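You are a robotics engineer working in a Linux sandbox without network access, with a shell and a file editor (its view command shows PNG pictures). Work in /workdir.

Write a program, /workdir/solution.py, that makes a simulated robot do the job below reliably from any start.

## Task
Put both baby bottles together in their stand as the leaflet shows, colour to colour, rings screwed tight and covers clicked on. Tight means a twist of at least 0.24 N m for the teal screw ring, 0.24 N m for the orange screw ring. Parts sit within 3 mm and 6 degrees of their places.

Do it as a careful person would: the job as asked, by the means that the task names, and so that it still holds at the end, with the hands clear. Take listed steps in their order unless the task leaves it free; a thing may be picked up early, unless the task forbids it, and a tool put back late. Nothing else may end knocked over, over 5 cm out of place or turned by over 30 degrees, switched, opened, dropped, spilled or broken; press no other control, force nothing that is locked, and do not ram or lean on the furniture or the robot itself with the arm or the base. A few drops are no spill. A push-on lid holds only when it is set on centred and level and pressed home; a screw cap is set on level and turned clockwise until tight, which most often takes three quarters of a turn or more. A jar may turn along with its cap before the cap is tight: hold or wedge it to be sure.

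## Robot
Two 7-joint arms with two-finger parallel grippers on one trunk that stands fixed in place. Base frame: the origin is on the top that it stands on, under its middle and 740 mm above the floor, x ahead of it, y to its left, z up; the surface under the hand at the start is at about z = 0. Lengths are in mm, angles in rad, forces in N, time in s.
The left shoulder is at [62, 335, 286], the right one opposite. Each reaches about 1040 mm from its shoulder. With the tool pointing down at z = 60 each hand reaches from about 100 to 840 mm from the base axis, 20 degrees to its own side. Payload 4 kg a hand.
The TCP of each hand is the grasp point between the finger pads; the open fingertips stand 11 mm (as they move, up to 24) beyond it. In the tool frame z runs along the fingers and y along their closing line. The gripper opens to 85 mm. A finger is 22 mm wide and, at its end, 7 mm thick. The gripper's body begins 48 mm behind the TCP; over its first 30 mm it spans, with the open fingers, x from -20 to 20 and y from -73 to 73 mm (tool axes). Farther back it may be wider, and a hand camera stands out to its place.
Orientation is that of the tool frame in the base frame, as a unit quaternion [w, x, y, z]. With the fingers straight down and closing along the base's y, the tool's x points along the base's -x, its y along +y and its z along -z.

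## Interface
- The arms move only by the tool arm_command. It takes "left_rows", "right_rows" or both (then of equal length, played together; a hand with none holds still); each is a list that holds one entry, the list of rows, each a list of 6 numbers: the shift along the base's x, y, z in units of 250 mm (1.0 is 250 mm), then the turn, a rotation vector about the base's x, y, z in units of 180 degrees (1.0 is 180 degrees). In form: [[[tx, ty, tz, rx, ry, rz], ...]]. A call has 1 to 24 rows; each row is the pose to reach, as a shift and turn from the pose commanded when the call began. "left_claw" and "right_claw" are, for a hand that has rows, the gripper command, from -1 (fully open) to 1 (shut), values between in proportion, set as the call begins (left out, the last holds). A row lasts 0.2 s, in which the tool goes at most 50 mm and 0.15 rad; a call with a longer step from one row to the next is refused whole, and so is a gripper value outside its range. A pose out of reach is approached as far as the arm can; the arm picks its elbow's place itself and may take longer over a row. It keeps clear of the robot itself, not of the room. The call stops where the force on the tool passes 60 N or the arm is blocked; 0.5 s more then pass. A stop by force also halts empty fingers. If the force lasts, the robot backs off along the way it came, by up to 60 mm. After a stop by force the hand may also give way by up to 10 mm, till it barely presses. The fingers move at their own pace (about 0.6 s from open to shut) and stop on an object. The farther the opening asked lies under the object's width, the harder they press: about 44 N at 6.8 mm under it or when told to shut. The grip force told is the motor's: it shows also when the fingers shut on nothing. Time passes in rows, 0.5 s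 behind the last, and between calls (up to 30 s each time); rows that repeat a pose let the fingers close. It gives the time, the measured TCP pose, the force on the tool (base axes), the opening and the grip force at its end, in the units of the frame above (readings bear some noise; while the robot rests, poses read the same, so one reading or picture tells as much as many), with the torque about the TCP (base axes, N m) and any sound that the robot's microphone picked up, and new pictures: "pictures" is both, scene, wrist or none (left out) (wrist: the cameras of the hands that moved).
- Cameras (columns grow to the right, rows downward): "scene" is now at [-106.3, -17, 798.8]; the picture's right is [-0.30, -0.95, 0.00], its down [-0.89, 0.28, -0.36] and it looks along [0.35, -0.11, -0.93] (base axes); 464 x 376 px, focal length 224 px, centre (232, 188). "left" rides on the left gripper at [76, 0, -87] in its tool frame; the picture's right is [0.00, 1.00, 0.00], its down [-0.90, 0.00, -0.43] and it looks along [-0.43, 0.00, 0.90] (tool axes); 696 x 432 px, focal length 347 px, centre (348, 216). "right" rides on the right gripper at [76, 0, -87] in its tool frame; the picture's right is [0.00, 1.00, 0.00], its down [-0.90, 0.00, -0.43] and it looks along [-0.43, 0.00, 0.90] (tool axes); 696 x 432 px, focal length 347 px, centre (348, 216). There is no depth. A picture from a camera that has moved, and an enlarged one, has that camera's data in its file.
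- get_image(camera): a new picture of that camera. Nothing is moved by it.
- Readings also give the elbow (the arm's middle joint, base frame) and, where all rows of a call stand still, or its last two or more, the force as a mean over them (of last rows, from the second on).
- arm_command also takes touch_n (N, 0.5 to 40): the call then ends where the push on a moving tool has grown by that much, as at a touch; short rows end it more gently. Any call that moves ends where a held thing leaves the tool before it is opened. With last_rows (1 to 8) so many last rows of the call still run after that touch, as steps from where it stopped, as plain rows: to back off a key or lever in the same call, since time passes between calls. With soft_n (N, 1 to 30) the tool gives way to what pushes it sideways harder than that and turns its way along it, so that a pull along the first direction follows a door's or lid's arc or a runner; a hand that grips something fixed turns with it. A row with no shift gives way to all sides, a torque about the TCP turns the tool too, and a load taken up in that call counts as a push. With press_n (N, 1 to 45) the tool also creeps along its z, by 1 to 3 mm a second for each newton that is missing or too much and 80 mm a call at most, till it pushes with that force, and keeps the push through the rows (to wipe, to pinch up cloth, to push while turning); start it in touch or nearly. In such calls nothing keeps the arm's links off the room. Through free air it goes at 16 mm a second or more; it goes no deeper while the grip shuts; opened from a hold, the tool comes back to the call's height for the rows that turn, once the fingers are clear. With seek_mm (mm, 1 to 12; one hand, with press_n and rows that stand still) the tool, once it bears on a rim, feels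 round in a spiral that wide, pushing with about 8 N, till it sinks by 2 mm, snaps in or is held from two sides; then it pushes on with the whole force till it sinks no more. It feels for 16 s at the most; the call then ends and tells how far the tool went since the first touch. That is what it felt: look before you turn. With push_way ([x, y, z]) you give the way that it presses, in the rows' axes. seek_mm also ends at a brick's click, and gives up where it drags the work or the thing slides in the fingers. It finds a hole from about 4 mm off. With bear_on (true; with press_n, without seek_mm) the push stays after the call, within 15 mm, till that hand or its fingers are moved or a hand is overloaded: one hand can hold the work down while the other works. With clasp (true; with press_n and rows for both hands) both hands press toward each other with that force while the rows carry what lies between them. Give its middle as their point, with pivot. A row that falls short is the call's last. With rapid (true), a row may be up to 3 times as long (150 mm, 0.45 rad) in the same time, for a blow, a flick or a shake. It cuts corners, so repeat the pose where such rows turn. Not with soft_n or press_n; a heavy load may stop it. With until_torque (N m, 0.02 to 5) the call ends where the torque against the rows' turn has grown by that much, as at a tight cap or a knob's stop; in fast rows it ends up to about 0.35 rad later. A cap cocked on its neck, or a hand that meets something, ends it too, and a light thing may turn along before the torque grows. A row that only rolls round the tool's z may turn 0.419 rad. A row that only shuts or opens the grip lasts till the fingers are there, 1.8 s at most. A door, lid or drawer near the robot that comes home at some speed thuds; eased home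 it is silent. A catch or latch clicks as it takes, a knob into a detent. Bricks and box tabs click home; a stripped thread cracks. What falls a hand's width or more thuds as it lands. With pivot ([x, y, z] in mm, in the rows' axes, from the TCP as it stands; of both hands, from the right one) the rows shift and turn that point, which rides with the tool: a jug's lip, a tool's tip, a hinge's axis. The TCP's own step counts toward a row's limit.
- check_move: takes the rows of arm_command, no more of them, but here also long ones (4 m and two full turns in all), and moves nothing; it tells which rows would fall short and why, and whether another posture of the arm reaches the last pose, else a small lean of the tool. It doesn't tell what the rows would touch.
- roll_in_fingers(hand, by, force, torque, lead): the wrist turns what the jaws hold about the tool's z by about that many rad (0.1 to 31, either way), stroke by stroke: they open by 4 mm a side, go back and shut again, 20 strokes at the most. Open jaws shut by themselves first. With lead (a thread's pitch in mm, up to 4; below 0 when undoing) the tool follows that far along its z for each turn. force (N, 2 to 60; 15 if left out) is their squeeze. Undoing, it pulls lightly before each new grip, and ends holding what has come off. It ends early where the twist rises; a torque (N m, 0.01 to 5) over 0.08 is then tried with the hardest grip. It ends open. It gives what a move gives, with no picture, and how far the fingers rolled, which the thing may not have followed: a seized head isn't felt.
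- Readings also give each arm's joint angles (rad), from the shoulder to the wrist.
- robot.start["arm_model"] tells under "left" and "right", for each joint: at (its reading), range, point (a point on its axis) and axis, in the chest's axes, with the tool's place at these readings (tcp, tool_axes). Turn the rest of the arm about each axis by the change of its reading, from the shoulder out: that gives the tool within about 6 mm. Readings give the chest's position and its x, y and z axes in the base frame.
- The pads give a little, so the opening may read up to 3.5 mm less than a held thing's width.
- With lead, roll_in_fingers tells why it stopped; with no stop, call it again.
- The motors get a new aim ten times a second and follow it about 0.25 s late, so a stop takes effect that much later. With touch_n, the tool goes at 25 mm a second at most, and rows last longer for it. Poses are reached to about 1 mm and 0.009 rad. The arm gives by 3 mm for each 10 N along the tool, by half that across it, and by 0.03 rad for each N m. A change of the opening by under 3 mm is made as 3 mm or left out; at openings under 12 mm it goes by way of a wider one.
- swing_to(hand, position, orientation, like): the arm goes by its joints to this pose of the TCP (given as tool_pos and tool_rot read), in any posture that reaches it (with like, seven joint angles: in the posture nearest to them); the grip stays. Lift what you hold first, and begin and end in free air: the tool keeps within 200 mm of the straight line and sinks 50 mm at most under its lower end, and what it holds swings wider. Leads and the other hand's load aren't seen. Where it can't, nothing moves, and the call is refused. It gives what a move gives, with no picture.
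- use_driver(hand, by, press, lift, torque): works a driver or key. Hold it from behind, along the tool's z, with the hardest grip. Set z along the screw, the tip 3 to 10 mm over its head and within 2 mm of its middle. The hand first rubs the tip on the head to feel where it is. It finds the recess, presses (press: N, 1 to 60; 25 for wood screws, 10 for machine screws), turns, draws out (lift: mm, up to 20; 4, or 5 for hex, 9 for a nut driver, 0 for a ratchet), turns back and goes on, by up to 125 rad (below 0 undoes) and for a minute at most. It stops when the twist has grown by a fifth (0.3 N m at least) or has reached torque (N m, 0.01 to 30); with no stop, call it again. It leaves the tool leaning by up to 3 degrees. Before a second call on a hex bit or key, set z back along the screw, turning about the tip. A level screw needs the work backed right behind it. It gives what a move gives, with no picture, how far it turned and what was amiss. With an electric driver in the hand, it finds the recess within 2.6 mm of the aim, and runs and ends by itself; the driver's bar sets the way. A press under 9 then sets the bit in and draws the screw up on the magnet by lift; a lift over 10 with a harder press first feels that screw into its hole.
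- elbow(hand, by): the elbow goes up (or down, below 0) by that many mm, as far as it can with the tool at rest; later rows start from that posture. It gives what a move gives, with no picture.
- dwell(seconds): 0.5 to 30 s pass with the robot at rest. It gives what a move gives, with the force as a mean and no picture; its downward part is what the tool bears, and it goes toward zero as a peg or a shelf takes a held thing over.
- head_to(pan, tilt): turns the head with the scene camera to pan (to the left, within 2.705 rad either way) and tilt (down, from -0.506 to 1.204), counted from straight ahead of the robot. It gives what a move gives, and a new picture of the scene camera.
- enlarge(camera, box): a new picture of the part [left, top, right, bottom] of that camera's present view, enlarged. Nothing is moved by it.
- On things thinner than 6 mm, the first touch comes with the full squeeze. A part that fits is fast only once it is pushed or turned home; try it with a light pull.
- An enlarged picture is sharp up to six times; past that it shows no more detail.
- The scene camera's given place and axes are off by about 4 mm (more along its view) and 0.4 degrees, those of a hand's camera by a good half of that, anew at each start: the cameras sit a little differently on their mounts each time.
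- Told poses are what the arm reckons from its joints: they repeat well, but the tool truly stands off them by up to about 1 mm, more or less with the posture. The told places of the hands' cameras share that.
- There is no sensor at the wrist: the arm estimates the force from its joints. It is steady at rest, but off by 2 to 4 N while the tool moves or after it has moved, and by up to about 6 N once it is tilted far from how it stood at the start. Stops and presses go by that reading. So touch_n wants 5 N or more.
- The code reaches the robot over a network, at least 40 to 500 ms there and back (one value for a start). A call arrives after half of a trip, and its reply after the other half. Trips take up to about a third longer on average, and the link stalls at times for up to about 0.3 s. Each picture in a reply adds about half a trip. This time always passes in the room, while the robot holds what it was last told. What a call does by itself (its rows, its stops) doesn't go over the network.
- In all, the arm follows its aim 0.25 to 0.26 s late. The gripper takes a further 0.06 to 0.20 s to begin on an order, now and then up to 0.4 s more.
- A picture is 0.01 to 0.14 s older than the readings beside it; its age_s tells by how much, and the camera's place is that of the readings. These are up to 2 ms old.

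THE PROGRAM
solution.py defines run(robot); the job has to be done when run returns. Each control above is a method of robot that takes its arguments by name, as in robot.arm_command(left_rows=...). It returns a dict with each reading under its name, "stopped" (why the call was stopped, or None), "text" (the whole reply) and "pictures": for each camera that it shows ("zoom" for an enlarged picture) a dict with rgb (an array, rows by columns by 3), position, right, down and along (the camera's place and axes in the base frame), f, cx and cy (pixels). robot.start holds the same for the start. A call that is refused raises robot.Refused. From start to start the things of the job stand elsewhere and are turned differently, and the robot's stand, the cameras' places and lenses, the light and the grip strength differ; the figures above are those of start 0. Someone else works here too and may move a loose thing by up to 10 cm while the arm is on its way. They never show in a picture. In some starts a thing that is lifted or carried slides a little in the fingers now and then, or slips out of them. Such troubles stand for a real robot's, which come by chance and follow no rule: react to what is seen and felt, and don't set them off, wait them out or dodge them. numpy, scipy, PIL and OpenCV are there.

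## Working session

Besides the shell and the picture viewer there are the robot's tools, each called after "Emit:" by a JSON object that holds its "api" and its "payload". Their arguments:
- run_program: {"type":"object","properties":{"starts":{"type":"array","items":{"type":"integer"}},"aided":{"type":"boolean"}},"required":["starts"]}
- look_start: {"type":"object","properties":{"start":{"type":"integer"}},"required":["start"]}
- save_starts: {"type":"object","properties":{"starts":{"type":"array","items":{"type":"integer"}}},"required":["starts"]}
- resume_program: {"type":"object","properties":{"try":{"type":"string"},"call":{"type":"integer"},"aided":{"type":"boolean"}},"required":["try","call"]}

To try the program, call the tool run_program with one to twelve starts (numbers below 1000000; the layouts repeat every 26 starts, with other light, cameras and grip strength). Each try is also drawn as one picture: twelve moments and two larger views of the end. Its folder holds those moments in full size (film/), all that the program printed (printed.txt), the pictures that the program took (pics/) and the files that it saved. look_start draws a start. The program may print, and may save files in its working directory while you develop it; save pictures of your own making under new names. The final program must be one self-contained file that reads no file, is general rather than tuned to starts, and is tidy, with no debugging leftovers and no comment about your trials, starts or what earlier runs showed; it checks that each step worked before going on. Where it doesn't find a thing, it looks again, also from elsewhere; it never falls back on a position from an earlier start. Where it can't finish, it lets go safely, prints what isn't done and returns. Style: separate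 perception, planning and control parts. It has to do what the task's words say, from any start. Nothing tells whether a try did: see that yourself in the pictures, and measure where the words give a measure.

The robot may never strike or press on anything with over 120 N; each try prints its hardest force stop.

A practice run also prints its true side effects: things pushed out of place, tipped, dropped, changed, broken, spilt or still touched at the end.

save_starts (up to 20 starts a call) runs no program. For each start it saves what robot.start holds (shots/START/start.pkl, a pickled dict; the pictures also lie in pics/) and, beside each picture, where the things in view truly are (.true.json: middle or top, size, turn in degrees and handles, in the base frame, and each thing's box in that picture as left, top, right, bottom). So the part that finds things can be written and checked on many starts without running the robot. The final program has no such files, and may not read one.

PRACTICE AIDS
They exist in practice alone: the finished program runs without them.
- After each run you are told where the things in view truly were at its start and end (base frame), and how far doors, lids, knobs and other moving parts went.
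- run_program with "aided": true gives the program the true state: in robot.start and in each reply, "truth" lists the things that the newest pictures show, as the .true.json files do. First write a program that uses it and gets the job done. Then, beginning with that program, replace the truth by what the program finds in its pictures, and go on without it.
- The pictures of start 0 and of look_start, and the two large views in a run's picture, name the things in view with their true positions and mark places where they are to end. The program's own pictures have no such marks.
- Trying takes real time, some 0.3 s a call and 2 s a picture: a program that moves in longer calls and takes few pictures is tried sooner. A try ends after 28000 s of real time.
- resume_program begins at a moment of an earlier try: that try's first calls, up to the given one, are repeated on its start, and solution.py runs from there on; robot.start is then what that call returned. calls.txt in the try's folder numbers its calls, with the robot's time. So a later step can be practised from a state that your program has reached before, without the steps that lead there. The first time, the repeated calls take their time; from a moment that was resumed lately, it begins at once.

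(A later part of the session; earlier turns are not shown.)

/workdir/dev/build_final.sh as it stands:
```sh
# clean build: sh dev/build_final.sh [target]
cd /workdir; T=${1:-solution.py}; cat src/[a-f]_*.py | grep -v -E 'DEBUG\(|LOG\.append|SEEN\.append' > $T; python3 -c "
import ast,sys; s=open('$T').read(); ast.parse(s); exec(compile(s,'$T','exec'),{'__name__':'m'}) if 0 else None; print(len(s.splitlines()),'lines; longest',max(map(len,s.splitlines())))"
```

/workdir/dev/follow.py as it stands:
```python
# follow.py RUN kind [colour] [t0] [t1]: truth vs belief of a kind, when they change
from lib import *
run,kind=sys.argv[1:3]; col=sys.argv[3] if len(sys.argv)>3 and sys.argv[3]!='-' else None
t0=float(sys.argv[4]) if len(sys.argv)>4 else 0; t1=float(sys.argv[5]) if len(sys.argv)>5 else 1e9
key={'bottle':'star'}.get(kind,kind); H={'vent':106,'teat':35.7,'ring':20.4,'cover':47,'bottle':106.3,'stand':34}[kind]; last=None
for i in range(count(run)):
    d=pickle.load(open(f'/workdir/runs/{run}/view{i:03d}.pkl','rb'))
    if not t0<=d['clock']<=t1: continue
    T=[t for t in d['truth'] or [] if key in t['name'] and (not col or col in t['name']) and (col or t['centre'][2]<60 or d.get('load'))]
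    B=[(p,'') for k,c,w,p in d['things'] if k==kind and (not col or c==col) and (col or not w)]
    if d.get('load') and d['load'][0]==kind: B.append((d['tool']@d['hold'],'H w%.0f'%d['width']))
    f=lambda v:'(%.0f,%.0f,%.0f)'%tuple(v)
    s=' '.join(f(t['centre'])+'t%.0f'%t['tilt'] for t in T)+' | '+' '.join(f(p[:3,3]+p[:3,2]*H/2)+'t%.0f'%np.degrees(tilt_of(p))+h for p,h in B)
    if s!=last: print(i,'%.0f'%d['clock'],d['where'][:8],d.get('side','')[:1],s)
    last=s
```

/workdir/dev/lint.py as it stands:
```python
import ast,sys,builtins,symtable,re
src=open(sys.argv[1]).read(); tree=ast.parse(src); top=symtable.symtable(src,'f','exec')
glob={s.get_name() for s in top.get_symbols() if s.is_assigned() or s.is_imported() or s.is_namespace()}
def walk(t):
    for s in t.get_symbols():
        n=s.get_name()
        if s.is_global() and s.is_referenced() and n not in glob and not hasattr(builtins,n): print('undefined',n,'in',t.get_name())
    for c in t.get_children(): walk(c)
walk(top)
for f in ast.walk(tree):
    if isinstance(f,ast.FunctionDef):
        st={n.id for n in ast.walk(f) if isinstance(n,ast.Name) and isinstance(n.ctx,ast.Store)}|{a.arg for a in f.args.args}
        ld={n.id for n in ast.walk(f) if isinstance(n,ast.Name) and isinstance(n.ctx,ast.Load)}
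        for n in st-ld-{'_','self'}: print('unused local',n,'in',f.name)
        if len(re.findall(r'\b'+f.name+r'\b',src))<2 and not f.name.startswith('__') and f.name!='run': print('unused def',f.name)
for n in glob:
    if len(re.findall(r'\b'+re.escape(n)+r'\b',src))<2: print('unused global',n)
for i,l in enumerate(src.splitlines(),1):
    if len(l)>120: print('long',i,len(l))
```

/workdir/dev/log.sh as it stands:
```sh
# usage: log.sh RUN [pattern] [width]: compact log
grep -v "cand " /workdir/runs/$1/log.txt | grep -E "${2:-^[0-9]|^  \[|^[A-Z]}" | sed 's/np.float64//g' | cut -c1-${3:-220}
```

Emit:
{"api": "run_program", "payload": {"starts": [234,235,238,239,240,242,244,247,252,255,256,259], "aided": true}}

```text
start 234: the program ran to its end; ended at 1295 s after 667 calls; force stops 0; side effects: none; picture: runs/039_start234/film.png
truly, at the start (base frame, mm): bottle stand middle [215.0, -200.0, 17.0], turned -90.0 degrees; teal star bottle middle [375.0, -69.0, 53.0], turned -165.0 degrees; vent tube middle [165.0, 222.0, 12.0], turned -155.0 degrees; bottle teat middle [138.0, 22.0, 18.0], turned 102.0 degrees; orange star bottle middle [362.0, -223.0, 53.0], turned 35.0 degrees; vent tube middle [241.0, -584.0, 12.0], turned -38.0 degrees; bottle teat middle [179.0, -70.0, 18.0], turned 166.0 degrees; teal screw ring middle [211.0, 27.0, 10.0], turned -94.0 degrees; teal bottle cover middle [409.0, 153.0, 24.0], turned 97.0 degrees; orange screw ring middle [275.0, -365.0, 10.0], turned -11.0 degrees; orange bottle cover middle [80.0, -182.0, 24.0], turned 133.0 degrees; bottle leaflet middle [539.0, -225.0, 133.0], turned -93.0 degrees; tube holder middle [275.0, 160.0, 33.0], turned -180.0 degrees
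truly, at the end (base frame, mm): bottle stand middle [214.0, -200.0, 17.0], turned -90.0 degrees; teal star bottle middle [213.0, -153.0, 61.0], turned 80.0 degrees; orange star bottle middle [213.0, -248.0, 61.0], turned -28.0 degrees; teal screw ring middle [213.0, -153.0, 111.0], turned 50.0 degrees; teal bottle cover middle [213.0, -153.0, 133.0], turned 67.0 degrees; orange screw ring middle [213.0, -248.0, 111.0], turned 103.0 degrees; orange bottle cover middle [213.0, -248.0, 133.0], turned 120.0 degrees
Both bottles are put together.

start 235: the program ran to its end; ended at 1100 s after 600 calls; force stops 0; side effects: none; picture: runs/039_start235/film.png
truly, at the start (base frame, mm): bottle stand middle [537.0, -3.0, 17.0], turned 51.0 degrees; teal star bottle middle [532.0, -211.0, 53.0], turned -102.0 degrees; vent tube middle [237.0, 113.0, 12.0], turned 14.0 degrees; bottle teat middle [347.0, -46.0, 18.0], turned 168.0 degrees; orange star bottle middle [824.0, -226.0, 53.0], turned -143.0 degrees; vent tube middle [670.0, -67.0, 12.0], turned 178.0 degrees; bottle teat middle [675.0, 95.0, 18.0], turned 153.0 degrees; teal screw ring middle [361.0, -146.0, 10.0], turned 141.0 degrees; teal bottle cover middle [355.0, 115.0, 24.0], turned 84.0 degrees; orange screw ring middle [771.0, -58.0, 10.0], turned -177.0 degrees; orange bottle cover middle [657.0, -254.0, 24.0], turned 56.0 degrees; bottle leaflet middle [533.0, 291.0, 133.0], turned 0.0 degrees; tube holder middle [240.0, -25.0, 33.0], turned -90.0 degrees
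truly, at the end (base frame, mm): bottle stand middle [538.0, -4.0, 17.0], turned 51.0 degrees; teal star bottle middle [507.0, -41.0, 61.0], turned -147.0 degrees; orange star bottle middle [569.0, 33.0, 61.0], turned 150.0 degrees; bottle teat middle [568.0, 33.0, 133.0], turned -171.0 degrees; teal screw ring middle [507.0, -41.0, 111.0], turned -64.0 degrees; teal bottle cover middle [507.0, -41.0, 133.0], turned 43.0 degrees; orange screw ring middle [569.0, 33.0, 111.0], turned -52.0 degrees; orange bottle cover middle [569.0, 33.0, 133.0], turned 103.0 degrees
Both bottles are put together.

start 238: the program ran to its end; ended at 989 s after 551 calls; force stops 0; side effects: none; picture: runs/039_start238/film.png
truly, at the start (base frame, mm): bottle stand middle [637.0, -194.0, 17.0], turned 116.0 degrees; teal star bottle middle [359.0, 77.0, 53.0], turned 103.0 degrees; vent tube middle [445.0, -208.0, 12.0], turned 20.0 degrees; bottle teat middle [435.0, -82.0, 18.0], turned 166.0 degrees; orange star bottle middle [493.0, 90.0, 53.0], turned -128.0 degrees; vent tube middle [842.0, -84.0, 12.0], turned 98.0 degrees; bottle teat middle [712.0, 32.0, 18.0], turned -64.0 degrees; teal screw ring middle [131.0, 4.0, 10.0], turned -109.0 degrees; teal bottle cover middle [335.0, -274.0, 24.0], turned -166.0 degrees; orange screw ring middle [817.0, 131.0, 10.0], turned 59.0 degrees; orange bottle cover middle [616.0, 44.0, 24.0], turned 165.0 degrees; bottle leaflet middle [678.0, 288.0, 133.0], turned -2.0 degrees; tube holder middle [240.0, -25.0, 33.0], turned -90.0 degrees
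truly, at the end (base frame, mm): bottle stand middle [637.0, -194.0, 17.0], turned 116.0 degrees; teal star bottle middle [659.0, -238.0, 61.0], turned -48.0 degrees; orange star bottle middle [615.0, -151.0, 61.0], turned 139.0 degrees; teal screw ring middle [659.0, -238.0, 111.0], turned -65.0 degrees; teal bottle cover middle [659.0, -238.0, 133.0], turned -109.0 degrees; orange bottle cover middle [615.0, -150.0, 134.0], turned 135.0 degrees
Both bottles are put together.

start 239: the program ran to its end; ended at 2323 s after 1038 calls; force stops 0; side effects: none; picture: runs/039_start239/film.png
truly, at the start (base frame, mm): bottle stand middle [478.0, -176.0, 17.0], turned -88.0 degrees; teal star bottle middle [39.0, -170.0, 53.0], turned 36.0 degrees; vent tube middle [177.0, -147.0, 12.0], turned 134.0 degrees; bottle teat middle [597.0, -249.0, 18.0], turned 63.0 degrees; orange star bottle middle [675.0, -5.0, 53.0], turned 174.0 degrees; vent tube middle [668.0, -133.0, 12.0], turned 78.0 degrees; bottle teat middle [788.0, -250.0, 18.0], turned -164.0 degrees; teal screw ring middle [283.0, 80.0, 10.0], turned -11.0 degrees; teal bottle cover middle [323.0, -63.0, 24.0], turned -82.0 degrees; orange screw ring middle [677.0, 94.0, 10.0], turned -115.0 degrees; orange bottle cover middle [558.0, 21.0, 24.0], turned -56.0 degrees; bottle leaflet middle [573.0, 275.0, 133.0], turned 2.0 degrees; tube holder middle [140.0, -25.0, 33.0], turned -90.0 degrees
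truly, at the end (base frame, mm): bottle stand middle [478.0, -176.0, 17.0], turned -88.0 degrees; teal star bottle middle [74.0, -222.0, 27.0], turned 132.0 degrees; vent tube middle [193.0, -130.0, 12.0], turned 133.0 degrees; orange star bottle middle [675.0, -5.0, 53.0], turned 174.0 degrees; vent tube middle [668.0, -133.0, 12.0], turned 78.0 degrees; teal screw ring middle [283.0, 80.0, 10.0], turned -11.0 degrees; teal bottle cover middle [323.0, -63.0, 24.0], turned -82.0 degrees; orange screw ring middle [677.0, 94.0, 10.0], turned -115.0 degrees; orange bottle cover middle [558.0, 21.0, 24.0], turned -56.0 degrees
Not done: the bottle of the teal bottle, the bottle of the orange bott

start 240: the program ran to its end; ended at 1267 s after 628 calls; force stops 0; side effects: none; picture: runs/039_start240/film.png
truly, at the start (base frame, mm): bottle stand middle [508.0, 135.0, 17.0], turned -23.0 degrees; teal star bottle middle [577.0, -8.0, 53.0], turned -97.0 degrees; vent tube middle [900.0, -75.0, 12.0], turned 59.0 degrees; bottle teat middle [297.0, 206.0, 18.0], turned 25.0 degrees; orange star bottle middle [355.0, 35.0, 53.0], turned -46.0 degrees; vent tube middle [37.0, -104.0, 12.0], turned 79.0 degrees; bottle teat middle [297.0, -122.0, 18.0], turned 34.0 degrees; teal screw ring middle [694.0, 186.0, 10.0], turned 176.0 degrees; teal bottle cover middle [720.0, 80.0, 24.0], turned 141.0 degrees; orange screw ring middle [494.0, -37.0, 10.0], turned -18.0 degrees; orange bottle cover middle [252.0, 98.0, 24.0], turned -79.0 degrees; bottle leaflet middle [602.0, -275.0, 133.0], turned -174.0 degrees; tube holder middle [140.0, 25.0, 33.0], turned 90.0 degrees
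truly, at the end (base frame, mm): bottle stand middle [509.0, 135.0, 17.0], turned -24.0 degrees; teal star bottle middle [465.0, 155.0, 61.0], turned -79.0 degrees; orange star bottle middle [553.0, 117.0, 61.0], turned -103.0 degrees; vent tube middle [465.0, 155.0, 74.0], turned 65.0 degrees; bottle teat middle [553.0, 116.0, 133.0], turned -15.0 degrees; teal screw ring middle [465.0, 155.0, 111.0], turned -102.0 degrees; teal bottle cover middle [465.0, 155.0, 133.0], turned 93.0 degrees; orange screw ring middle [553.0, 117.0, 111.0], turned 127.0 degrees; orange bottle cover middle [553.0, 117.0, 133.0], turned -62.0 degrees
Both bottles are put together.

start 242: the program ran to its end; ended at 1903 s after 760 calls; force stops 0; side effects: none; picture: runs/039_start242/film.png
truly, at the start (base frame, mm): bottle stand middle [537.0, 125.0, 17.0], turned 17.0 degrees; teal star bottle middle [695.0, 10.0, 53.0], turned -133.0 degrees; vent tube middle [982.0, 25.0, 12.0], turned -164.0 degrees; bottle teat middle [820.0, -127.0, 18.0], turned -142.0 degrees; orange star bottle middle [387.0, 175.0, 53.0], turned 114.0 degrees; vent tube middle [251.0, 175.0, 12.0], turned 123.0 degrees; bottle teat middle [378.0, -35.0, 18.0], turned 48.0 degrees; teal screw ring middle [484.0, -65.0, 10.0], turned 5.0 degrees; teal bottle cover middle [692.0, 127.0, 24.0], turned 108.0 degrees; orange screw ring middle [273.0, -38.0, 10.0], turned -154.0 degrees; orange bottle cover middle [288.0, 49.0, 24.0], turned -64.0 degrees; bottle leaflet middle [492.0, -283.0, 133.0], turned -171.0 degrees
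truly, at the end (base frame, mm): bottle stand middle [537.0, 125.0, 17.0], turned 17.0 degrees; teal star bottle middle [490.0, 111.0, 61.0], turned -97.0 degrees; vent tube middle [950.0, -16.0, 12.0], turned -177.0 degrees; bottle teat middle [820.0, -127.0, 18.0], turned -142.0 degrees; orange star bottle middle [584.0, 139.0, 61.0], turned 94.0 degrees; vent tube middle [491.0, 111.0, 75.0], turned 152.0 degrees; bottle teat middle [378.0, -35.0, 18.0], turned 48.0 degrees; teal screw ring middle [484.0, -65.0, 10.0], turned 5.0 degrees; teal bottle cover middle [692.0, 127.0, 24.0], turned 108.0 degrees; orange screw ring middle [273.0, -38.0, 10.0], turned -154.0 degrees; orange bottle cover middle [288.0, 49.0, 24.0], turned -64.0 degrees
Not done: the vent of the orange bottle, the teat of the teal bottle,

start 244: the program ran to its end; ended at 1482 s after 631 calls; force stops 0; side effects: fb ring teal on the floor; picture: runs/039_start244/film.png
truly, at the start (base frame, mm): bottle stand middle [633.0, -60.0, 17.0], turned 3.0 degrees; teal star bottle middle [339.0, -102.0, 53.0], turned 89.0 degrees; vent tube middle [433.0, 38.0, 12.0], turned 42.0 degrees; bottle teat middle [696.0, -200.0, 18.0], turned 73.0 degrees; orange star bottle middle [579.0, 115.0, 53.0], turned -22.0 degrees; vent tube middle [834.0, -63.0, 12.0], turned -17.0 degrees; bottle teat middle [493.0, -132.0, 18.0], turned 29.0 degrees; teal screw ring middle [606.0, -221.0, 10.0], turned -96.0 degrees; teal bottle cover middle [196.0, -164.0, 24.0], turned -51.0 degrees; orange screw ring middle [779.0, -208.0, 10.0], turned 11.0 degrees; orange bottle cover middle [750.0, 40.0, 24.0], turned 55.0 degrees; bottle leaflet middle [484.0, 292.0, 133.0], turned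 2.0 degrees; tube holder middle [240.0, -25.0, 33.0], turned -90.0 degrees
truly, at the end (base frame, mm): bottle stand middle [633.0, -60.0, 17.0], turned 3.0 degrees; teal star bottle middle [586.0, -62.0, 61.0], turned 119.0 degrees; bottle teat middle [681.0, -59.0, 134.0], turned 90.0 degrees; orange star bottle middle [681.0, -59.0, 61.0], turned 160.0 degrees; bottle teat middle [586.0, -62.0, 134.0], turned 29.0 degrees; teal bottle cover middle [196.0, -164.0, 24.0], turned -51.0 degrees; orange screw ring middle [779.0, -208.0, 10.0], turned 11.0 degrees; orange bottle cover middle [750.0, 40.0, 24.0], turned 55.0 degrees
Not done: the ring of the teal bottle, the ring of the orange bottle,

start 247: the program ran to its end; ended at 2808 s after 1221 calls; force stops 2, the hardest at 74 N; side effects: none; picture: runs/039_start247/film.png
truly, at the start (base frame, mm): bottle stand middle [689.0, 188.0, 17.0], turned 172.0 degrees; teal star bottle middle [528.0, 58.0, 53.0], turned -34.0 degrees; vent tube middle [602.0, 41.0, 12.0], turned -180.0 degrees; bottle teat middle [703.0, 3.0, 18.0], turned -168.0 degrees; orange star bottle middle [415.0, 41.0, 53.0], turned 115.0 degrees; vent tube middle [272.0, -133.0, 12.0], turned -172.0 degrees; bottle teat middle [262.0, 114.0, 18.0], turned 22.0 degrees; teal screw ring middle [789.0, -24.0, 10.0], turned -72.0 degrees; teal bottle cover middle [622.0, -53.0, 24.0], turned 133.0 degrees; orange screw ring middle [370.0, 239.0, 10.0], turned -123.0 degrees; orange bottle cover middle [124.0, 103.0, 24.0], turned -69.0 degrees; bottle leaflet middle [584.0, -290.0, 133.0], turned -173.0 degrees; tube holder middle [240.0, 25.0, 33.0], turned 90.0 degrees
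truly, at the end (base frame, mm): bottle stand middle [688.0, 189.0, 17.0], turned 172.0 degrees; teal star bottle middle [736.0, 183.0, 61.0], turned -111.0 degrees; orange star bottle middle [380.0, 3.0, 53.0], turned 43.0 degrees; teal bottle cover middle [736.0, 183.0, 133.0], turned 168.0 degrees; orange screw ring middle [380.0, 3.0, 103.0], turned 50.0 degrees; orange bottle cover middle [394.0, -5.0, 130.0], turned -151.0 degrees
Not done: the ring of the orange bottle, the cover of the orange bottl

start 252: the program ran to its end; ended at 937 s after 580 calls; force stops 0; side effects: none; picture: runs/039_start252/film.png
truly, at the start (base frame, mm): bottle stand middle [523.0, -114.0, 17.0], turned -178.0 degrees; teal star bottle middle [375.0, -255.0, 53.0], turned -169.0 degrees; vent tube middle [461.0, 70.0, 12.0], turned 6.0 degrees; bottle teat middle [302.0, -13.0, 18.0], turned 24.0 degrees; orange star bottle middle [373.0, -125.0, 53.0], turned -108.0 degrees; vent tube middle [646.0, -260.0, 12.0], turned 51.0 degrees; bottle teat middle [691.0, -161.0, 18.0], turned -109.0 degrees; teal screw ring middle [256.0, -108.0, 10.0], turned -27.0 degrees; teal bottle cover middle [550.0, 12.0, 24.0], turned -163.0 degrees; orange screw ring middle [776.0, -65.0, 10.0], turned 50.0 degrees; orange bottle cover middle [812.0, 66.0, 24.0], turned 57.0 degrees; bottle leaflet middle [573.0, 278.0, 133.0], turned 1.0 degrees; tube holder middle [190.0, -25.0, 33.0], turned -90.0 degrees
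truly, at the end (base frame, mm): bottle stand middle [522.0, -113.0, 17.0], turned -178.0 degrees; teal star bottle middle [571.0, -111.0, 61.0], turned 166.0 degrees; orange star bottle middle [474.0, -115.0, 61.0], turned 74.0 degrees; teal screw ring middle [571.0, -111.0, 111.0], turned 164.0 degrees; teal bottle cover middle [571.0, -111.0, 133.0], turned -177.0 degrees; orange screw ring middle [474.0, -115.0, 111.0], turned 164.0 degrees; orange bottle cover middle [474.0, -115.0, 133.0], turned 106.0 degrees
Both bottles are put together.

start 255: the program ran to its end; ended at 1231 s after 751 calls; force stops 0; side effects: none; picture: runs/039_start255/film.png
truly, at the start (base frame, mm): bottle stand middle [335.0, 138.0, 17.0], turned 152.0 degrees; teal star bottle middle [470.0, 191.0, 53.0], turned 50.0 degrees; vent tube middle [584.0, 526.0, 12.0], turned 63.0 degrees; bottle teat middle [385.0, 280.0, 18.0], turned 86.0 degrees; orange star bottle middle [61.0, -201.0, 53.0], turned 63.0 degrees; vent tube middle [236.0, -97.0, 12.0], turned 136.0 degrees; bottle teat middle [205.0, 341.0, 18.0], turned -146.0 degrees; teal screw ring middle [452.0, 453.0, 10.0], turned -41.0 degrees; teal bottle cover middle [468.0, 590.0, 24.0], turned 163.0 degrees; orange screw ring middle [264.0, 296.0, 10.0], turned -168.0 degrees; orange bottle cover middle [123.0, 194.0, 24.0], turned -35.0 degrees; bottle leaflet middle [558.0, -16.0, 133.0], turned -129.0 degrees; tube holder middle [590.0, 414.0, 33.0], turned 135.0 degrees; tube holder middle [81.0, -95.0, 33.0], turned 135.0 degrees
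truly, at the end (base frame, mm): bottle stand middle [335.0, 136.0, 17.0], turned 151.0 degrees; teal star bottle middle [378.0, 113.0, 61.0], turned -9.0 degrees; vent tube middle [293.0, 160.0, 74.0], turned -103.0 degrees; orange star bottle middle [293.0, 160.0, 61.0], turned 143.0 degrees; bottle teat middle [293.0, 160.0, 133.0], turned -174.0 degrees; teal screw ring middle [378.0, 113.0, 111.0], turned -9.0 degrees; teal bottle cover middle [378.0, 113.0, 133.0], turned 61.0 degrees; orange screw ring middle [293.0, 160.0, 111.0], turned -63.0 degrees; orange bottle cover middle [293.0, 160.0, 133.0], turned -39.0 degrees
Both bottles are put together.

start 256: the program ran to its end; ended at 1163 s after 653 calls; force stops 0; side effects: none; picture: runs/039_start256/film.png
truly, at the start (base frame, mm): bottle stand middle [567.0, 38.0, 17.0], turned 27.0 degrees; teal star bottle middle [122.0, -111.0, 53.0], turned -132.0 degrees; vent tube middle [208.0, -151.0, 12.0], turned 4.0 degrees; bottle teat middle [372.0, -66.0, 18.0], turned 69.0 degrees; orange star bottle middle [529.0, -216.0, 53.0], turned -118.0 degrees; vent tube middle [679.0, -182.0, 12.0], turned 113.0 degrees; bottle teat middle [951.0, -36.0, 18.0], turned -73.0 degrees; teal screw ring middle [379.0, 60.0, 10.0], turned -144.0 degrees; teal bottle cover middle [260.0, -17.0, 24.0], turned -14.0 degrees; orange screw ring middle [757.0, -72.0, 10.0], turned -42.0 degrees; orange bottle cover middle [606.0, -86.0, 24.0], turned -90.0 degrees; bottle leaflet middle [454.0, 269.0, 133.0], turned -1.0 degrees; tube holder middle [140.0, -25.0, 33.0], turned -90.0 degrees
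truly, at the end (base frame, mm): bottle stand middle [568.0, 38.0, 17.0], turned 26.0 degrees; teal star bottle middle [525.0, 15.0, 61.0], turned -162.0 degrees; orange star bottle middle [612.0, 58.0, 61.0], turned -153.0 degrees; teal bottle cover middle [525.0, 15.0, 134.0], turned -19.0 degrees; orange bottle cover middle [612.0, 58.0, 133.0], turned -82.0 degrees
Both bottles are put together.

start 259: the program ran to its end; ended at 898 s after 556 calls; force stops 0; side effects: none; picture: runs/039_start259/film.png
truly, at the start (base frame, mm): bottle stand middle [243.0, -33.0, 17.0], turned 90.0 degrees; teal star bottle middle [486.0, 464.0, 53.0], turned -162.0 degrees; vent tube middle [205.0, 255.0, 12.0], turned 27.0 degrees; bottle teat middle [276.0, 102.0, 18.0], turned -64.0 degrees; orange star bottle middle [165.0, -393.0, 53.0], turned 151.0 degrees; vent tube middle [333.0, -184.0, 12.0], turned -32.0 degrees; bottle teat middle [439.0, -237.0, 18.0], turned -91.0 degrees; teal screw ring middle [329.0, 213.0, 10.0], turned -109.0 degrees; teal bottle cover middle [419.0, 301.0, 24.0], turned 39.0 degrees; orange screw ring middle [167.0, -173.0, 10.0], turned 3.0 degrees; orange bottle cover middle [384.0, -33.0, 24.0], turned -170.0 degrees; bottle leaflet middle [595.0, 104.0, 133.0], turned -92.0 degrees; tube holder middle [325.0, -310.0, 33.0], turned -180.0 degrees; tube holder middle [325.0, 410.0, 33.0], turned -180.0 degrees
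truly, at the end (base frame, mm): bottle stand middle [244.0, -33.0, 17.0], turned 90.0 degrees; teal star bottle middle [244.0, -81.0, 61.0], turned 10.0 degrees; vent tube middle [244.0, -82.0, 74.0], turned -112.0 degrees; orange star bottle middle [245.0, 15.0, 61.0], turned 131.0 degrees; vent tube middle [245.0, 15.0, 74.0], turned 156.0 degrees; teal screw ring middle [244.0, -81.0, 111.0], turned 59.0 degrees; teal bottle cover middle [245.0, -81.0, 134.0], turned -2.0 degrees; orange screw ring middle [245.0, 15.0, 111.0], turned 141.0 degrees; orange bottle cover middle [245.0, 15.0, 133.0], turned 177.0 degrees
Both bottles are put together.
```

```bash
cd /workdir; sh dev/build_final.sh; python dev/lint.py solution.py; grep -c -E "INJ|DEBUG|SEEN" solution.py; for s in 239 242 244 247; do echo "== $s"; grep -E "^[0-9]+ s:|^INJECT|CRASH|^Not" runs/039_start$s/log.txt | cut -c1-150 | head -48; done
```

```text
2304 lines; longest 120
0
== 239
INJECT plan {'bottle': 0, 'vent': 1}
INJECT drop teal bottle at [ 129. -174.  227.] tilt 0.2 [85]
89 s: the teal bottle slipped out of the left hand
401 s: the bottle has not reached its place yet
724 s: the bottle has not reached its place yet
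1028 s: the bottle has not reached its place yet
1359 s: the bottle has not reached its place yet
1677 s: the bottle has not reached its place yet
2006 s: the bottle has not reached its place yet
2316 s: the bottle has not reached its place yet
Not done: the bottle of the teal bottle, the bottle of the orange bottle, the vent of the teal bottle, the vent of the orange bottle, the teat of the 
== 242
INJECT plan {'teat': 1, 'bottle': 1}
109 s: the bottle of the teal bottle is in place
INJECT drop orange bottle at [387. 175. 224.] tilt 0.2 [127]
130 s: the orange bottle slipped out of the left hand
250 s: the orange bottle has slipped in or out of the left hand
257 s: the orange bottle has slipped in or out of the left hand
262 s: the orange bottle has slipped in or out of the left hand
268 s: the orange bottle has slipped in or out of the left hand
483 s: the bottle of the orange bottle is in place
523 s: the vent of the teal bottle is in place
697 s: no way to take the vent
856 s: no way to take the vent
1033 s: no way to take the vent
1213 s: no way to take the vent
1380 s: no way to take the vent
1562 s: no way to take the vent
1725 s: no way to take the vent
1890 s: no way to take the vent
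Not done: the vent of the orange bottle, the teat of the teal bottle, the teat of the orange bottle, the ring of the teal bottle, the ring of the oran
== 244
INJECT plan {'bottle': 1, 'ring': 0}
99 s: the bottle of the teal bottle is in place
INJECT drop orange bottle at [577. 116. 227.] tilt 0.7 [118]
122 s: the orange bottle slipped out of the right hand
275 s: the bottle of the orange bottle is in place
312 s: the vent of the teal bottle is in place
354 s: the vent of the orange bottle is in place
389 s: the teat of the teal bottle is in place
429 s: the teat of the orange bottle is in place
INJECT drop teal ring at [596. -90. 233.] tilt 0.2 [448]
452 s: the teal ring slipped out of the right hand
968 s: the teal ring is not to be found
1466 s: the teal ring is not to be found
Not done: the ring of the teal bottle, the ring of the orange bottle, the cover of the teal bottle, the cover of the orange bottle
== 247
INJECT plan {'cover': 1, 'teat': 0}
121 s: the bottle of the teal bottle is in place
155 s: the bottle of the orange bottle is in place
202 s: the vent of the teal bottle is in place
250 s: the vent of the orange bottle is in place
INJECT drop teat at [702.   3. 139.] tilt 0.2 [276]
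279 s: the teat slipped out of the left hand
341 s: the teat of the teal bottle is in place
383 s: the teat of the orange bottle is in place
550 s: the teal ring took a twist of 0.66 N m
571 s: the ring of the teal bottle is in place
747 s: the orange ring took a twist of 0.61 N m
769 s: the ring of the orange bottle is in place
824 s: the cover of the teal bottle is in place
INJECT drop orange cover at [207.  65. 139.] tilt 0.3 [849]
852 s: the orange cover slipped out of the left hand
937 s: the orange cover does not sit right
966 s: the orange cover has slipped in or out of the left hand
969 s: the orange cover has slipped in or out of the left hand
973 s: the orange cover has slipped in or out of the left hand
977 s: the orange cover has slipped in or out of the left hand
1032 s: the stand or the top of its orange bottle is not where it was
1037 s: stopped in row 4 (left hand): the force on the tool passed its limit at 64 N (the readings are from after the stop); the commanded pose is now
1042 s: the orange cover has slipped in or out of the left hand
1047 s: stopped in row 4 (left hand): the force on the tool passed its limit at 74 N (the readings are from after the stop); the commanded pose is now
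2154 s: the orange ring is not to be found
2787 s: the orange ring is not to be found
Not done: the ring of the orange bottle, the cover of the orange bottle
```

```bash
cd /workdir/dev; python follow.py 039_start247 cover orange 820 1060 | cut -c1-130; sh log.sh 039_start247 "." 260 | awk '/852 s:/{f=1} f' | grep -v look_at | head -24
```

```text
83 834 take l (124,103,24)t0 | (125,104,23)t0
84 836 take l (124,103,24)t0 | (124,104,23)t0
85 846 take l (125,105,135)t0 | (124,105,134)t0H w52
86 859 look_at l (184,-23,24)t180 | 
89 897 take l (184,-23,24)t180 | (188,-22,26)t92
90 899 take l (184,-23,24)t180 | (186,-23,26)t92
91 909 take l (183,-23,134)t180 | (185,-23,135)t91H w51
92 917 mount l (598,154,218)t89 | (597,153,219)t0H w51
93 920 lower l (640,199,184)t89 | (640,197,188)t0H w51
94 926 lower l (639,196,178)t62 | (641,197,156)t0H w50
95 935 mount l (610,167,167)t3 | (641,197,133)t0
96 945 take l (641,212,137)t27 | (636,191,127)t4
98 952 take l (642,211,137)t28 | (642,201,120)t5
99 966 take l (644,204,243)t21 | (648,200,227)t5H w64
100 969 put_down l (390,7,150)t25 | (390,-0,135)t0H w64
101 973 put_down l (390,37,151)t25 | (390,30,135)t0H w64
102 977 put_down l (390,7,149)t24 | (390,0,135)t0H w64
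103 984 look_at l (381,5,126)t0 | 
106 1018 take l (381,5,126)t0 | (381,5,118)t4
107 1020 take l (381,5,126)t0 | (382,5,118)t4
108 1028 take l (382,5,235)t0 | (382,5,228)t4H w54
109 1032 mount l (642,198,262)t4 | (641,198,258)t0H w54
110 1035 put_down l (421,30,141)t4 | (420,29,138)t0H w54
111 1042 put_down l (423,35,150)t26 | (420,30,138)t0H w54
112 1046 put_down l (393,4,150)t27 | (390,-0,137)t0H w58
113 1055 look_at l (394,-5,130)t29 | 
852 s: the orange cover slipped out of the left hand
     v89 take:l@897 | holder,0.82,0.86,1.7 | orange cover,0.73,1.0,3.3
     v90 take:l@899 | holder,0.76,0.75,1.0 | orange cover,0.74,1.0,1.0
     v91 take:l@909 | held orange cover,False,0.62,0.85,0.75,0.6,9.0
     v92 mount:l@917 | held orange cover,False,0.58,0.79,0.74,1.6,10.1 | teal cover,teal,0.95,0.51,0.8
     v93 lower:l@920 | held orange cover,False,0.7,0.81,0.49,0.6,10.0 | teal cover,teal,0.9,0.53,0.7 | orange ring,orange,1.0,0.25,2.4
  [932] lower orange cover [ 0.6  0.4 -1.2] [-2.4 -0.6 -0.8] 50.5 3.8
     v94 lower:l@926 | held orange cover,True,0.22,0.58,0.56,1.4,15.7 | teal cover,teal,0.88,0.56,0.5 | orange ring,orange,0.25,0.38,1.3
     v95 mount:l@935 | set orange cover,0.22,0.82,[-4.3,-2.3,-0.0] | other,0.5,[-6.3,-5.3,-5.9],0.07
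937 s: the orange cover does not sit right
  [945] take off orange cover False False
     v96 take:l@945 | stand,0.86,0.38,1.4 | set orange cover,0.16,0.51,[1.1,0.3,-0.0] | other,0.45,[4.9,12.8,-5.9],0.08
     v97 take:l@950 | stand,0.86,0.34,0.6 | set orange cover,0.13,0.52,[-1.2,-0.1,-0.0] | other,0.47,[6.5,10.7,-7.5],0.08
     v98 take:l@952 | stand,0.87,0.33,0.8 | set orange cover,0.24,0.64,[-3.1,1.1,-0.0] | other,0.57,[5.9,-0.9,-1.6],0.08
     v99 take:l@966 | held orange cover,False,0.3,0.41,0.81,1.8,7.9
966 s: the orange cover has slipped in or out of the left hand
     v100 put_down:l@969 | held orange cover,False,0.31,0.45,0.97,1.8,14.7
969 s: the orange cover has slipped in or out of the left hand
     v101 put_down:l@973 | held orange cover,False,0.32,0.42,0.95,1.9,5.9
973 s: the orange cover has slipped in or out of the left hand
     v102 put_down:l@977 | held orange cover,True,0.28,0.4,0.92,1.5,5.8
977 s: the orange cover has slipped in or out of the left hand
     v106 take:l@1018 | holder,0.95,1.0,1.7 | orange cover,0.85,1.0,0.5
     v107 take:l@1020 | holder,0.85,0.8,1.2 | orange cover,0.83,1.0,0.6
```

```bash
cd /workdir/dev; python follow.py 039_start242 vent - 480 1100 | cut -c1-150 | head -40; sh log.sh 039_start242 "." 240 | awk '/523 s:/{f=1} f' | head -24;  python follow.py 039_start242 bottle orange 120 490 | cut -c1-130 | head -30
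```

```text
54 482 mount l (982,25,12)t80 (251,175,12)t80 | (981,24,12)t80 (251,175,12)t80
57 502 take l (982,25,12)t80 (251,175,156)t80 | (981,24,12)t80 (250,176,156)t80H w36
58 509 mount l (982,25,12)t80 (468,72,234)t1 | (981,24,12)t80 (467,71,234)t0H w36
59 511 lower l (982,25,12)t80 (490,109,179)t0 | (981,24,12)t80 (490,110,179)t0H w36
60 522 mount l (982,25,12)t80 | (981,24,12)t80
62 538 take l (982,25,12)t80 | (982,25,12)t80
63 551 take l (949,-16,12)t80 | 
67 578 take r (949,-16,12)t80 | (948,-16,12)t80
68 579 take r (949,-16,12)t80 | (948,-17,12)t80
69 591 take r (949,-16,12)t80 | 
73 650 take r (949,-16,12)t80 | (949,-16,12)t80
74 652 take r (949,-16,12)t80 | (948,-17,12)t80
75 662 take r (950,-16,12)t80 | 
82 739 take r (950,-16,12)t80 | (949,-16,12)t80
83 740 take r (950,-16,12)t80 | (948,-17,12)t80
84 752 take r (950,-16,12)t80 | 
88 807 take r (950,-16,12)t80 | (949,-16,12)t80
89 808 take r (950,-16,12)t80 | (949,-17,12)t80
90 819 take r (950,-16,12)t80 | 
97 914 take r (950,-16,12)t80 | (949,-16,12)t80
98 916 take r (950,-16,12)t80 | (948,-17,12)t80
99 929 take r (950,-16,12)t80 | 
103 984 take r (950,-16,12)t80 | (949,-16,12)t80
104 985 take r (950,-16,12)t80 | (949,-17,12)t80
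105 996 take r (950,-16,12)t80 | 
112 1090 take r (950,-16,12)t80 | (949,-16,12)t80
113 1092 take r (950,-16,12)t80 | (948,-17,12)t80
523 s: the vent of the teal bottle is in place
     v61 take:l@536 | vent,0.96,1.0,0.9
     v62 take:l@538 | vent,0.98,0.81,0.2
     v63 take:l@551 | seated? vent,0,0
     v64 look_at:l@554 | teat,0.97,1.0,1.4 | teal cover,0.83,0.34,0.5 | holder,0.96,1.0,0.9 | seated? vent,0,0
     v65 look_at:r@563 | teat,1.0,0.84,1.3 | teal cover,0.86,0.6,1.8 | holder,0.91,1.0,0.8 | seated? vent,0,0
     v66 look_at:r@568 | teat,1.0,1.0,0.3 | holder,0.98,1.0,0.8 | seated? vent,0,0 | [0.75 0.35] | examine vent,array[947., 19., 18.],0.98,1.0,1.4
     v67 take:r@578 | holder,0.59,0.83,1.1 | vent,0.94,1.0,1.5
     v68 take:r@579 | holder,0.74,0.29,1.1 | vent,0.92,1.0,0.8
     v69 take:r@591 | holder,0.72,0.5,0.9 | seated? vent,0,0
     v70 look_at:l@603 | teat,0.99,1.0,1.4 | holder,1.0,1.0,1.6 | seated? vent,0,0
     v71 look_at:r@615 | teal cover,0.91,0.83,1.8 | holder,0.97,0.93,1.0 | seated? vent,0,0
     v72 look_at:l@628 | teat,0.98,1.0,1.0 | teal cover,0.95,1.0,1.4 | holder,0.96,1.0,0.8 | seated? vent,0,0 | [0.77 0.36 0.28] | examine vent,array[944., 17., 18.],0.96,1.0,1.4
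     v73 take:r@650 | holder,0.63,0.4,1.5 | vent,0.95,1.0,1.6
     v74 take:r@652 | vent,0.93,1.0,0.8
     v75 take:r@662 | seated? vent,0,0
     v76 look_at:l@677 | teat,0.98,1.0,1.0 | holder,1.0,1.0,3.8 | seated? vent,0,0
     v77 look_at:r@686 | teal cover,0.9,0.84,1.4 | holder,0.97,0.93,2.4 | seated? vent,0,0
     v78 look_at:l@697 | teat,0.98,1.0,0.5 | teal cover,0.95,1.0,1.3 | holder,0.96,1.0,1.2 | seated? vent,0,0 | [0.78 0.36 0.28] | examine vent,array[944., 18., 18.],0.97,1.0,1.4
697 s: no way to take the vent
     v79 look_at:l@712 | teat,1.0,1.0,0.9 | holder,1.0,0.86,1.6 | seated? vent,0,0
     v80 look_at:l@718 | teat,0.98,1.0,0.7 | teal cover,0.89,0.37,1.3 | holder,0.95,1.0,0.5 | seated? vent,0,0
     v81 look_at:r@729 | teal cover,0.86,0.66,1.3 | holder,0.92,1.0,1.0 | seated? vent,0,0 | [0.76 0.36 0.28] | examine vent,array[945., 20., 18.],0.96,1.0,1.4
     v82 take:r@739 | holder,0.63,0.39,2.0 | vent,0.94,1.0,1.7
17 125 take l (387,176,163)t0 | (386,175,163)t0H w39
18 134 look_at l (307,127,27)t90 | 
21 165 take r (307,127,27)t90 | (305,127,27)t90
22 181 look_at l (307,127,27)t90 | 
25 228 take l (307,127,27)t90 | (305,129,27)t90
26 230 take l (307,127,27)t90 | (307,129,27)t90
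27 240 take l (306,127,137)t90 | (309,129,137)t90H w50
28 250 put_down l (283,-108,140)t178 | (282,-107,143)t0H w50
29 257 put_down l (584,-73,140)t178 | (582,-73,143)t0H w50
30 262 put_down l (583,-73,140)t178 | (582,-74,144)t0H w50
31 268 put_down l (281,-120,140)t178 | (279,-120,144)t0H w50
32 282 look_at l (283,-121,53)t180 | 
35 330 take l (283,-121,53)t180 | (282,-120,57)t179
36 332 take l (283,-121,53)t180 | (280,-119,57)t179
37 336 look_at l (283,-121,53)t180 | 
40 368 take r (283,-121,53)t180 | (282,-120,55)t179
41 369 take r (283,-121,53)t180 | (282,-119,55)t179
42 377 take r (282,-121,163)t180 | (282,-119,165)t179H w52
43 393 put_down r (546,-46,113)t90 | (545,-45,115)t90H w52
44 402 put_down r (597,-59,27)t90 | 
48 449 take l (597,-59,27)t90 | (596,-61,27)t90
49 451 take l (597,-59,27)t90 | (596,-60,27)t90
50 461 take l (597,-60,137)t90 | (596,-60,138)t90H w39
51 469 mount l (601,207,106)t1 | (600,207,105)t0H w39
52 472 lower l (584,138,99)t0 | (583,138,100)t0H w39
53 476 lower l (584,139,83)t0 | (583,139,84)t0H w39
54 482 mount l (584,139,61)t0 | (583,139,60)t0
```

```bash
cd /workdir/dev; python follow.py 039_start239 bottle teal 60 750 | cut -c1-130 | head -50;  python follow.py 039_start244 ring teal 430 520 | cut -c1-130
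```

```text
8 71 take l (39,-170,53)t0 | (46,-168,53)t0
9 73 take l (39,-170,53)t0 | (38,-170,53)t0
10 81 take l (39,-170,163)t0 | (38,-169,163)t0H w38
11 93 look_at l (74,-222,27)t90 | 
14 148 take l (74,-222,27)t90 | (72,-223,27)t90
15 150 take l (74,-222,27)t90 | (71,-225,27)t90
16 163 look_at r (74,-222,27)t90 | 
19 202 take l (74,-222,27)t90 | (73,-224,27)t90
20 204 take l (74,-222,27)t90 | (91,-210,27)t90
21 209 look_at l (74,-222,27)t90 | 
24 249 take l (74,-222,27)t90 | (73,-223,27)t90
25 250 take l (74,-222,27)t90 | (71,-226,27)t90
26 263 look_at r (74,-222,27)t90 | 
29 299 take l (74,-222,27)t90 | (73,-224,27)t90
30 300 take l (74,-222,27)t90 | (71,-226,27)t90
31 312 look_at r (74,-222,27)t90 | 
34 349 take l (74,-222,27)t90 | (73,-224,27)t90
35 351 take l (74,-222,27)t90 | (72,-225,27)t90
36 363 look_at r (74,-222,27)t90 | 
39 398 take l (74,-222,27)t90 | (72,-224,27)t90
40 400 take l (74,-222,27)t90 | (72,-225,27)t90
41 414 look_at r (74,-222,27)t90 | 
44 451 take l (74,-222,27)t90 | (73,-224,27)t90
45 453 take l (74,-222,27)t90 | (72,-226,27)t90
46 464 look_at r (74,-222,27)t90 | 
49 513 take l (74,-222,27)t90 | (72,-223,27)t90
50 514 take l (74,-222,27)t90 | (72,-226,27)t90
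51 526 look_at r (74,-222,27)t90 | 
54 562 take l (74,-222,27)t90 | (74,-224,27)t90
55 563 take l (74,-222,27)t90 | (73,-226,27)t90
56 576 look_at r (74,-222,27)t90 | 
59 617 take l (74,-222,27)t90 | (73,-223,27)t90
60 619 take l (74,-222,27)t90 | (72,-226,27)t90
61 632 look_at r (74,-222,27)t90 | 
64 669 take l (74,-222,27)t90 | (73,-224,27)t90
65 670 take l (74,-222,27)t90 | (72,-225,27)t90
66 682 look_at r (74,-222,27)t90 | 
69 721 take l (74,-222,27)t90 | (73,-224,27)t90
70 722 take l (74,-222,27)t90 | (72,-225,27)t90
71 737 look_at r (74,-222,27)t90 | 
62 434 take r (606,-221,10)t0 | (605,-220,10)t0
64 444 take r (606,-220,120)t0 | (605,-220,120)t0H w52
65 458 look_at r (34,-155,-715)t104 | 
66 462 look_at r (-49,-2,-715)t104 | 
67 472 look_at l (89,-141,-715)t104 | 
68 475 mosaic   | 
```

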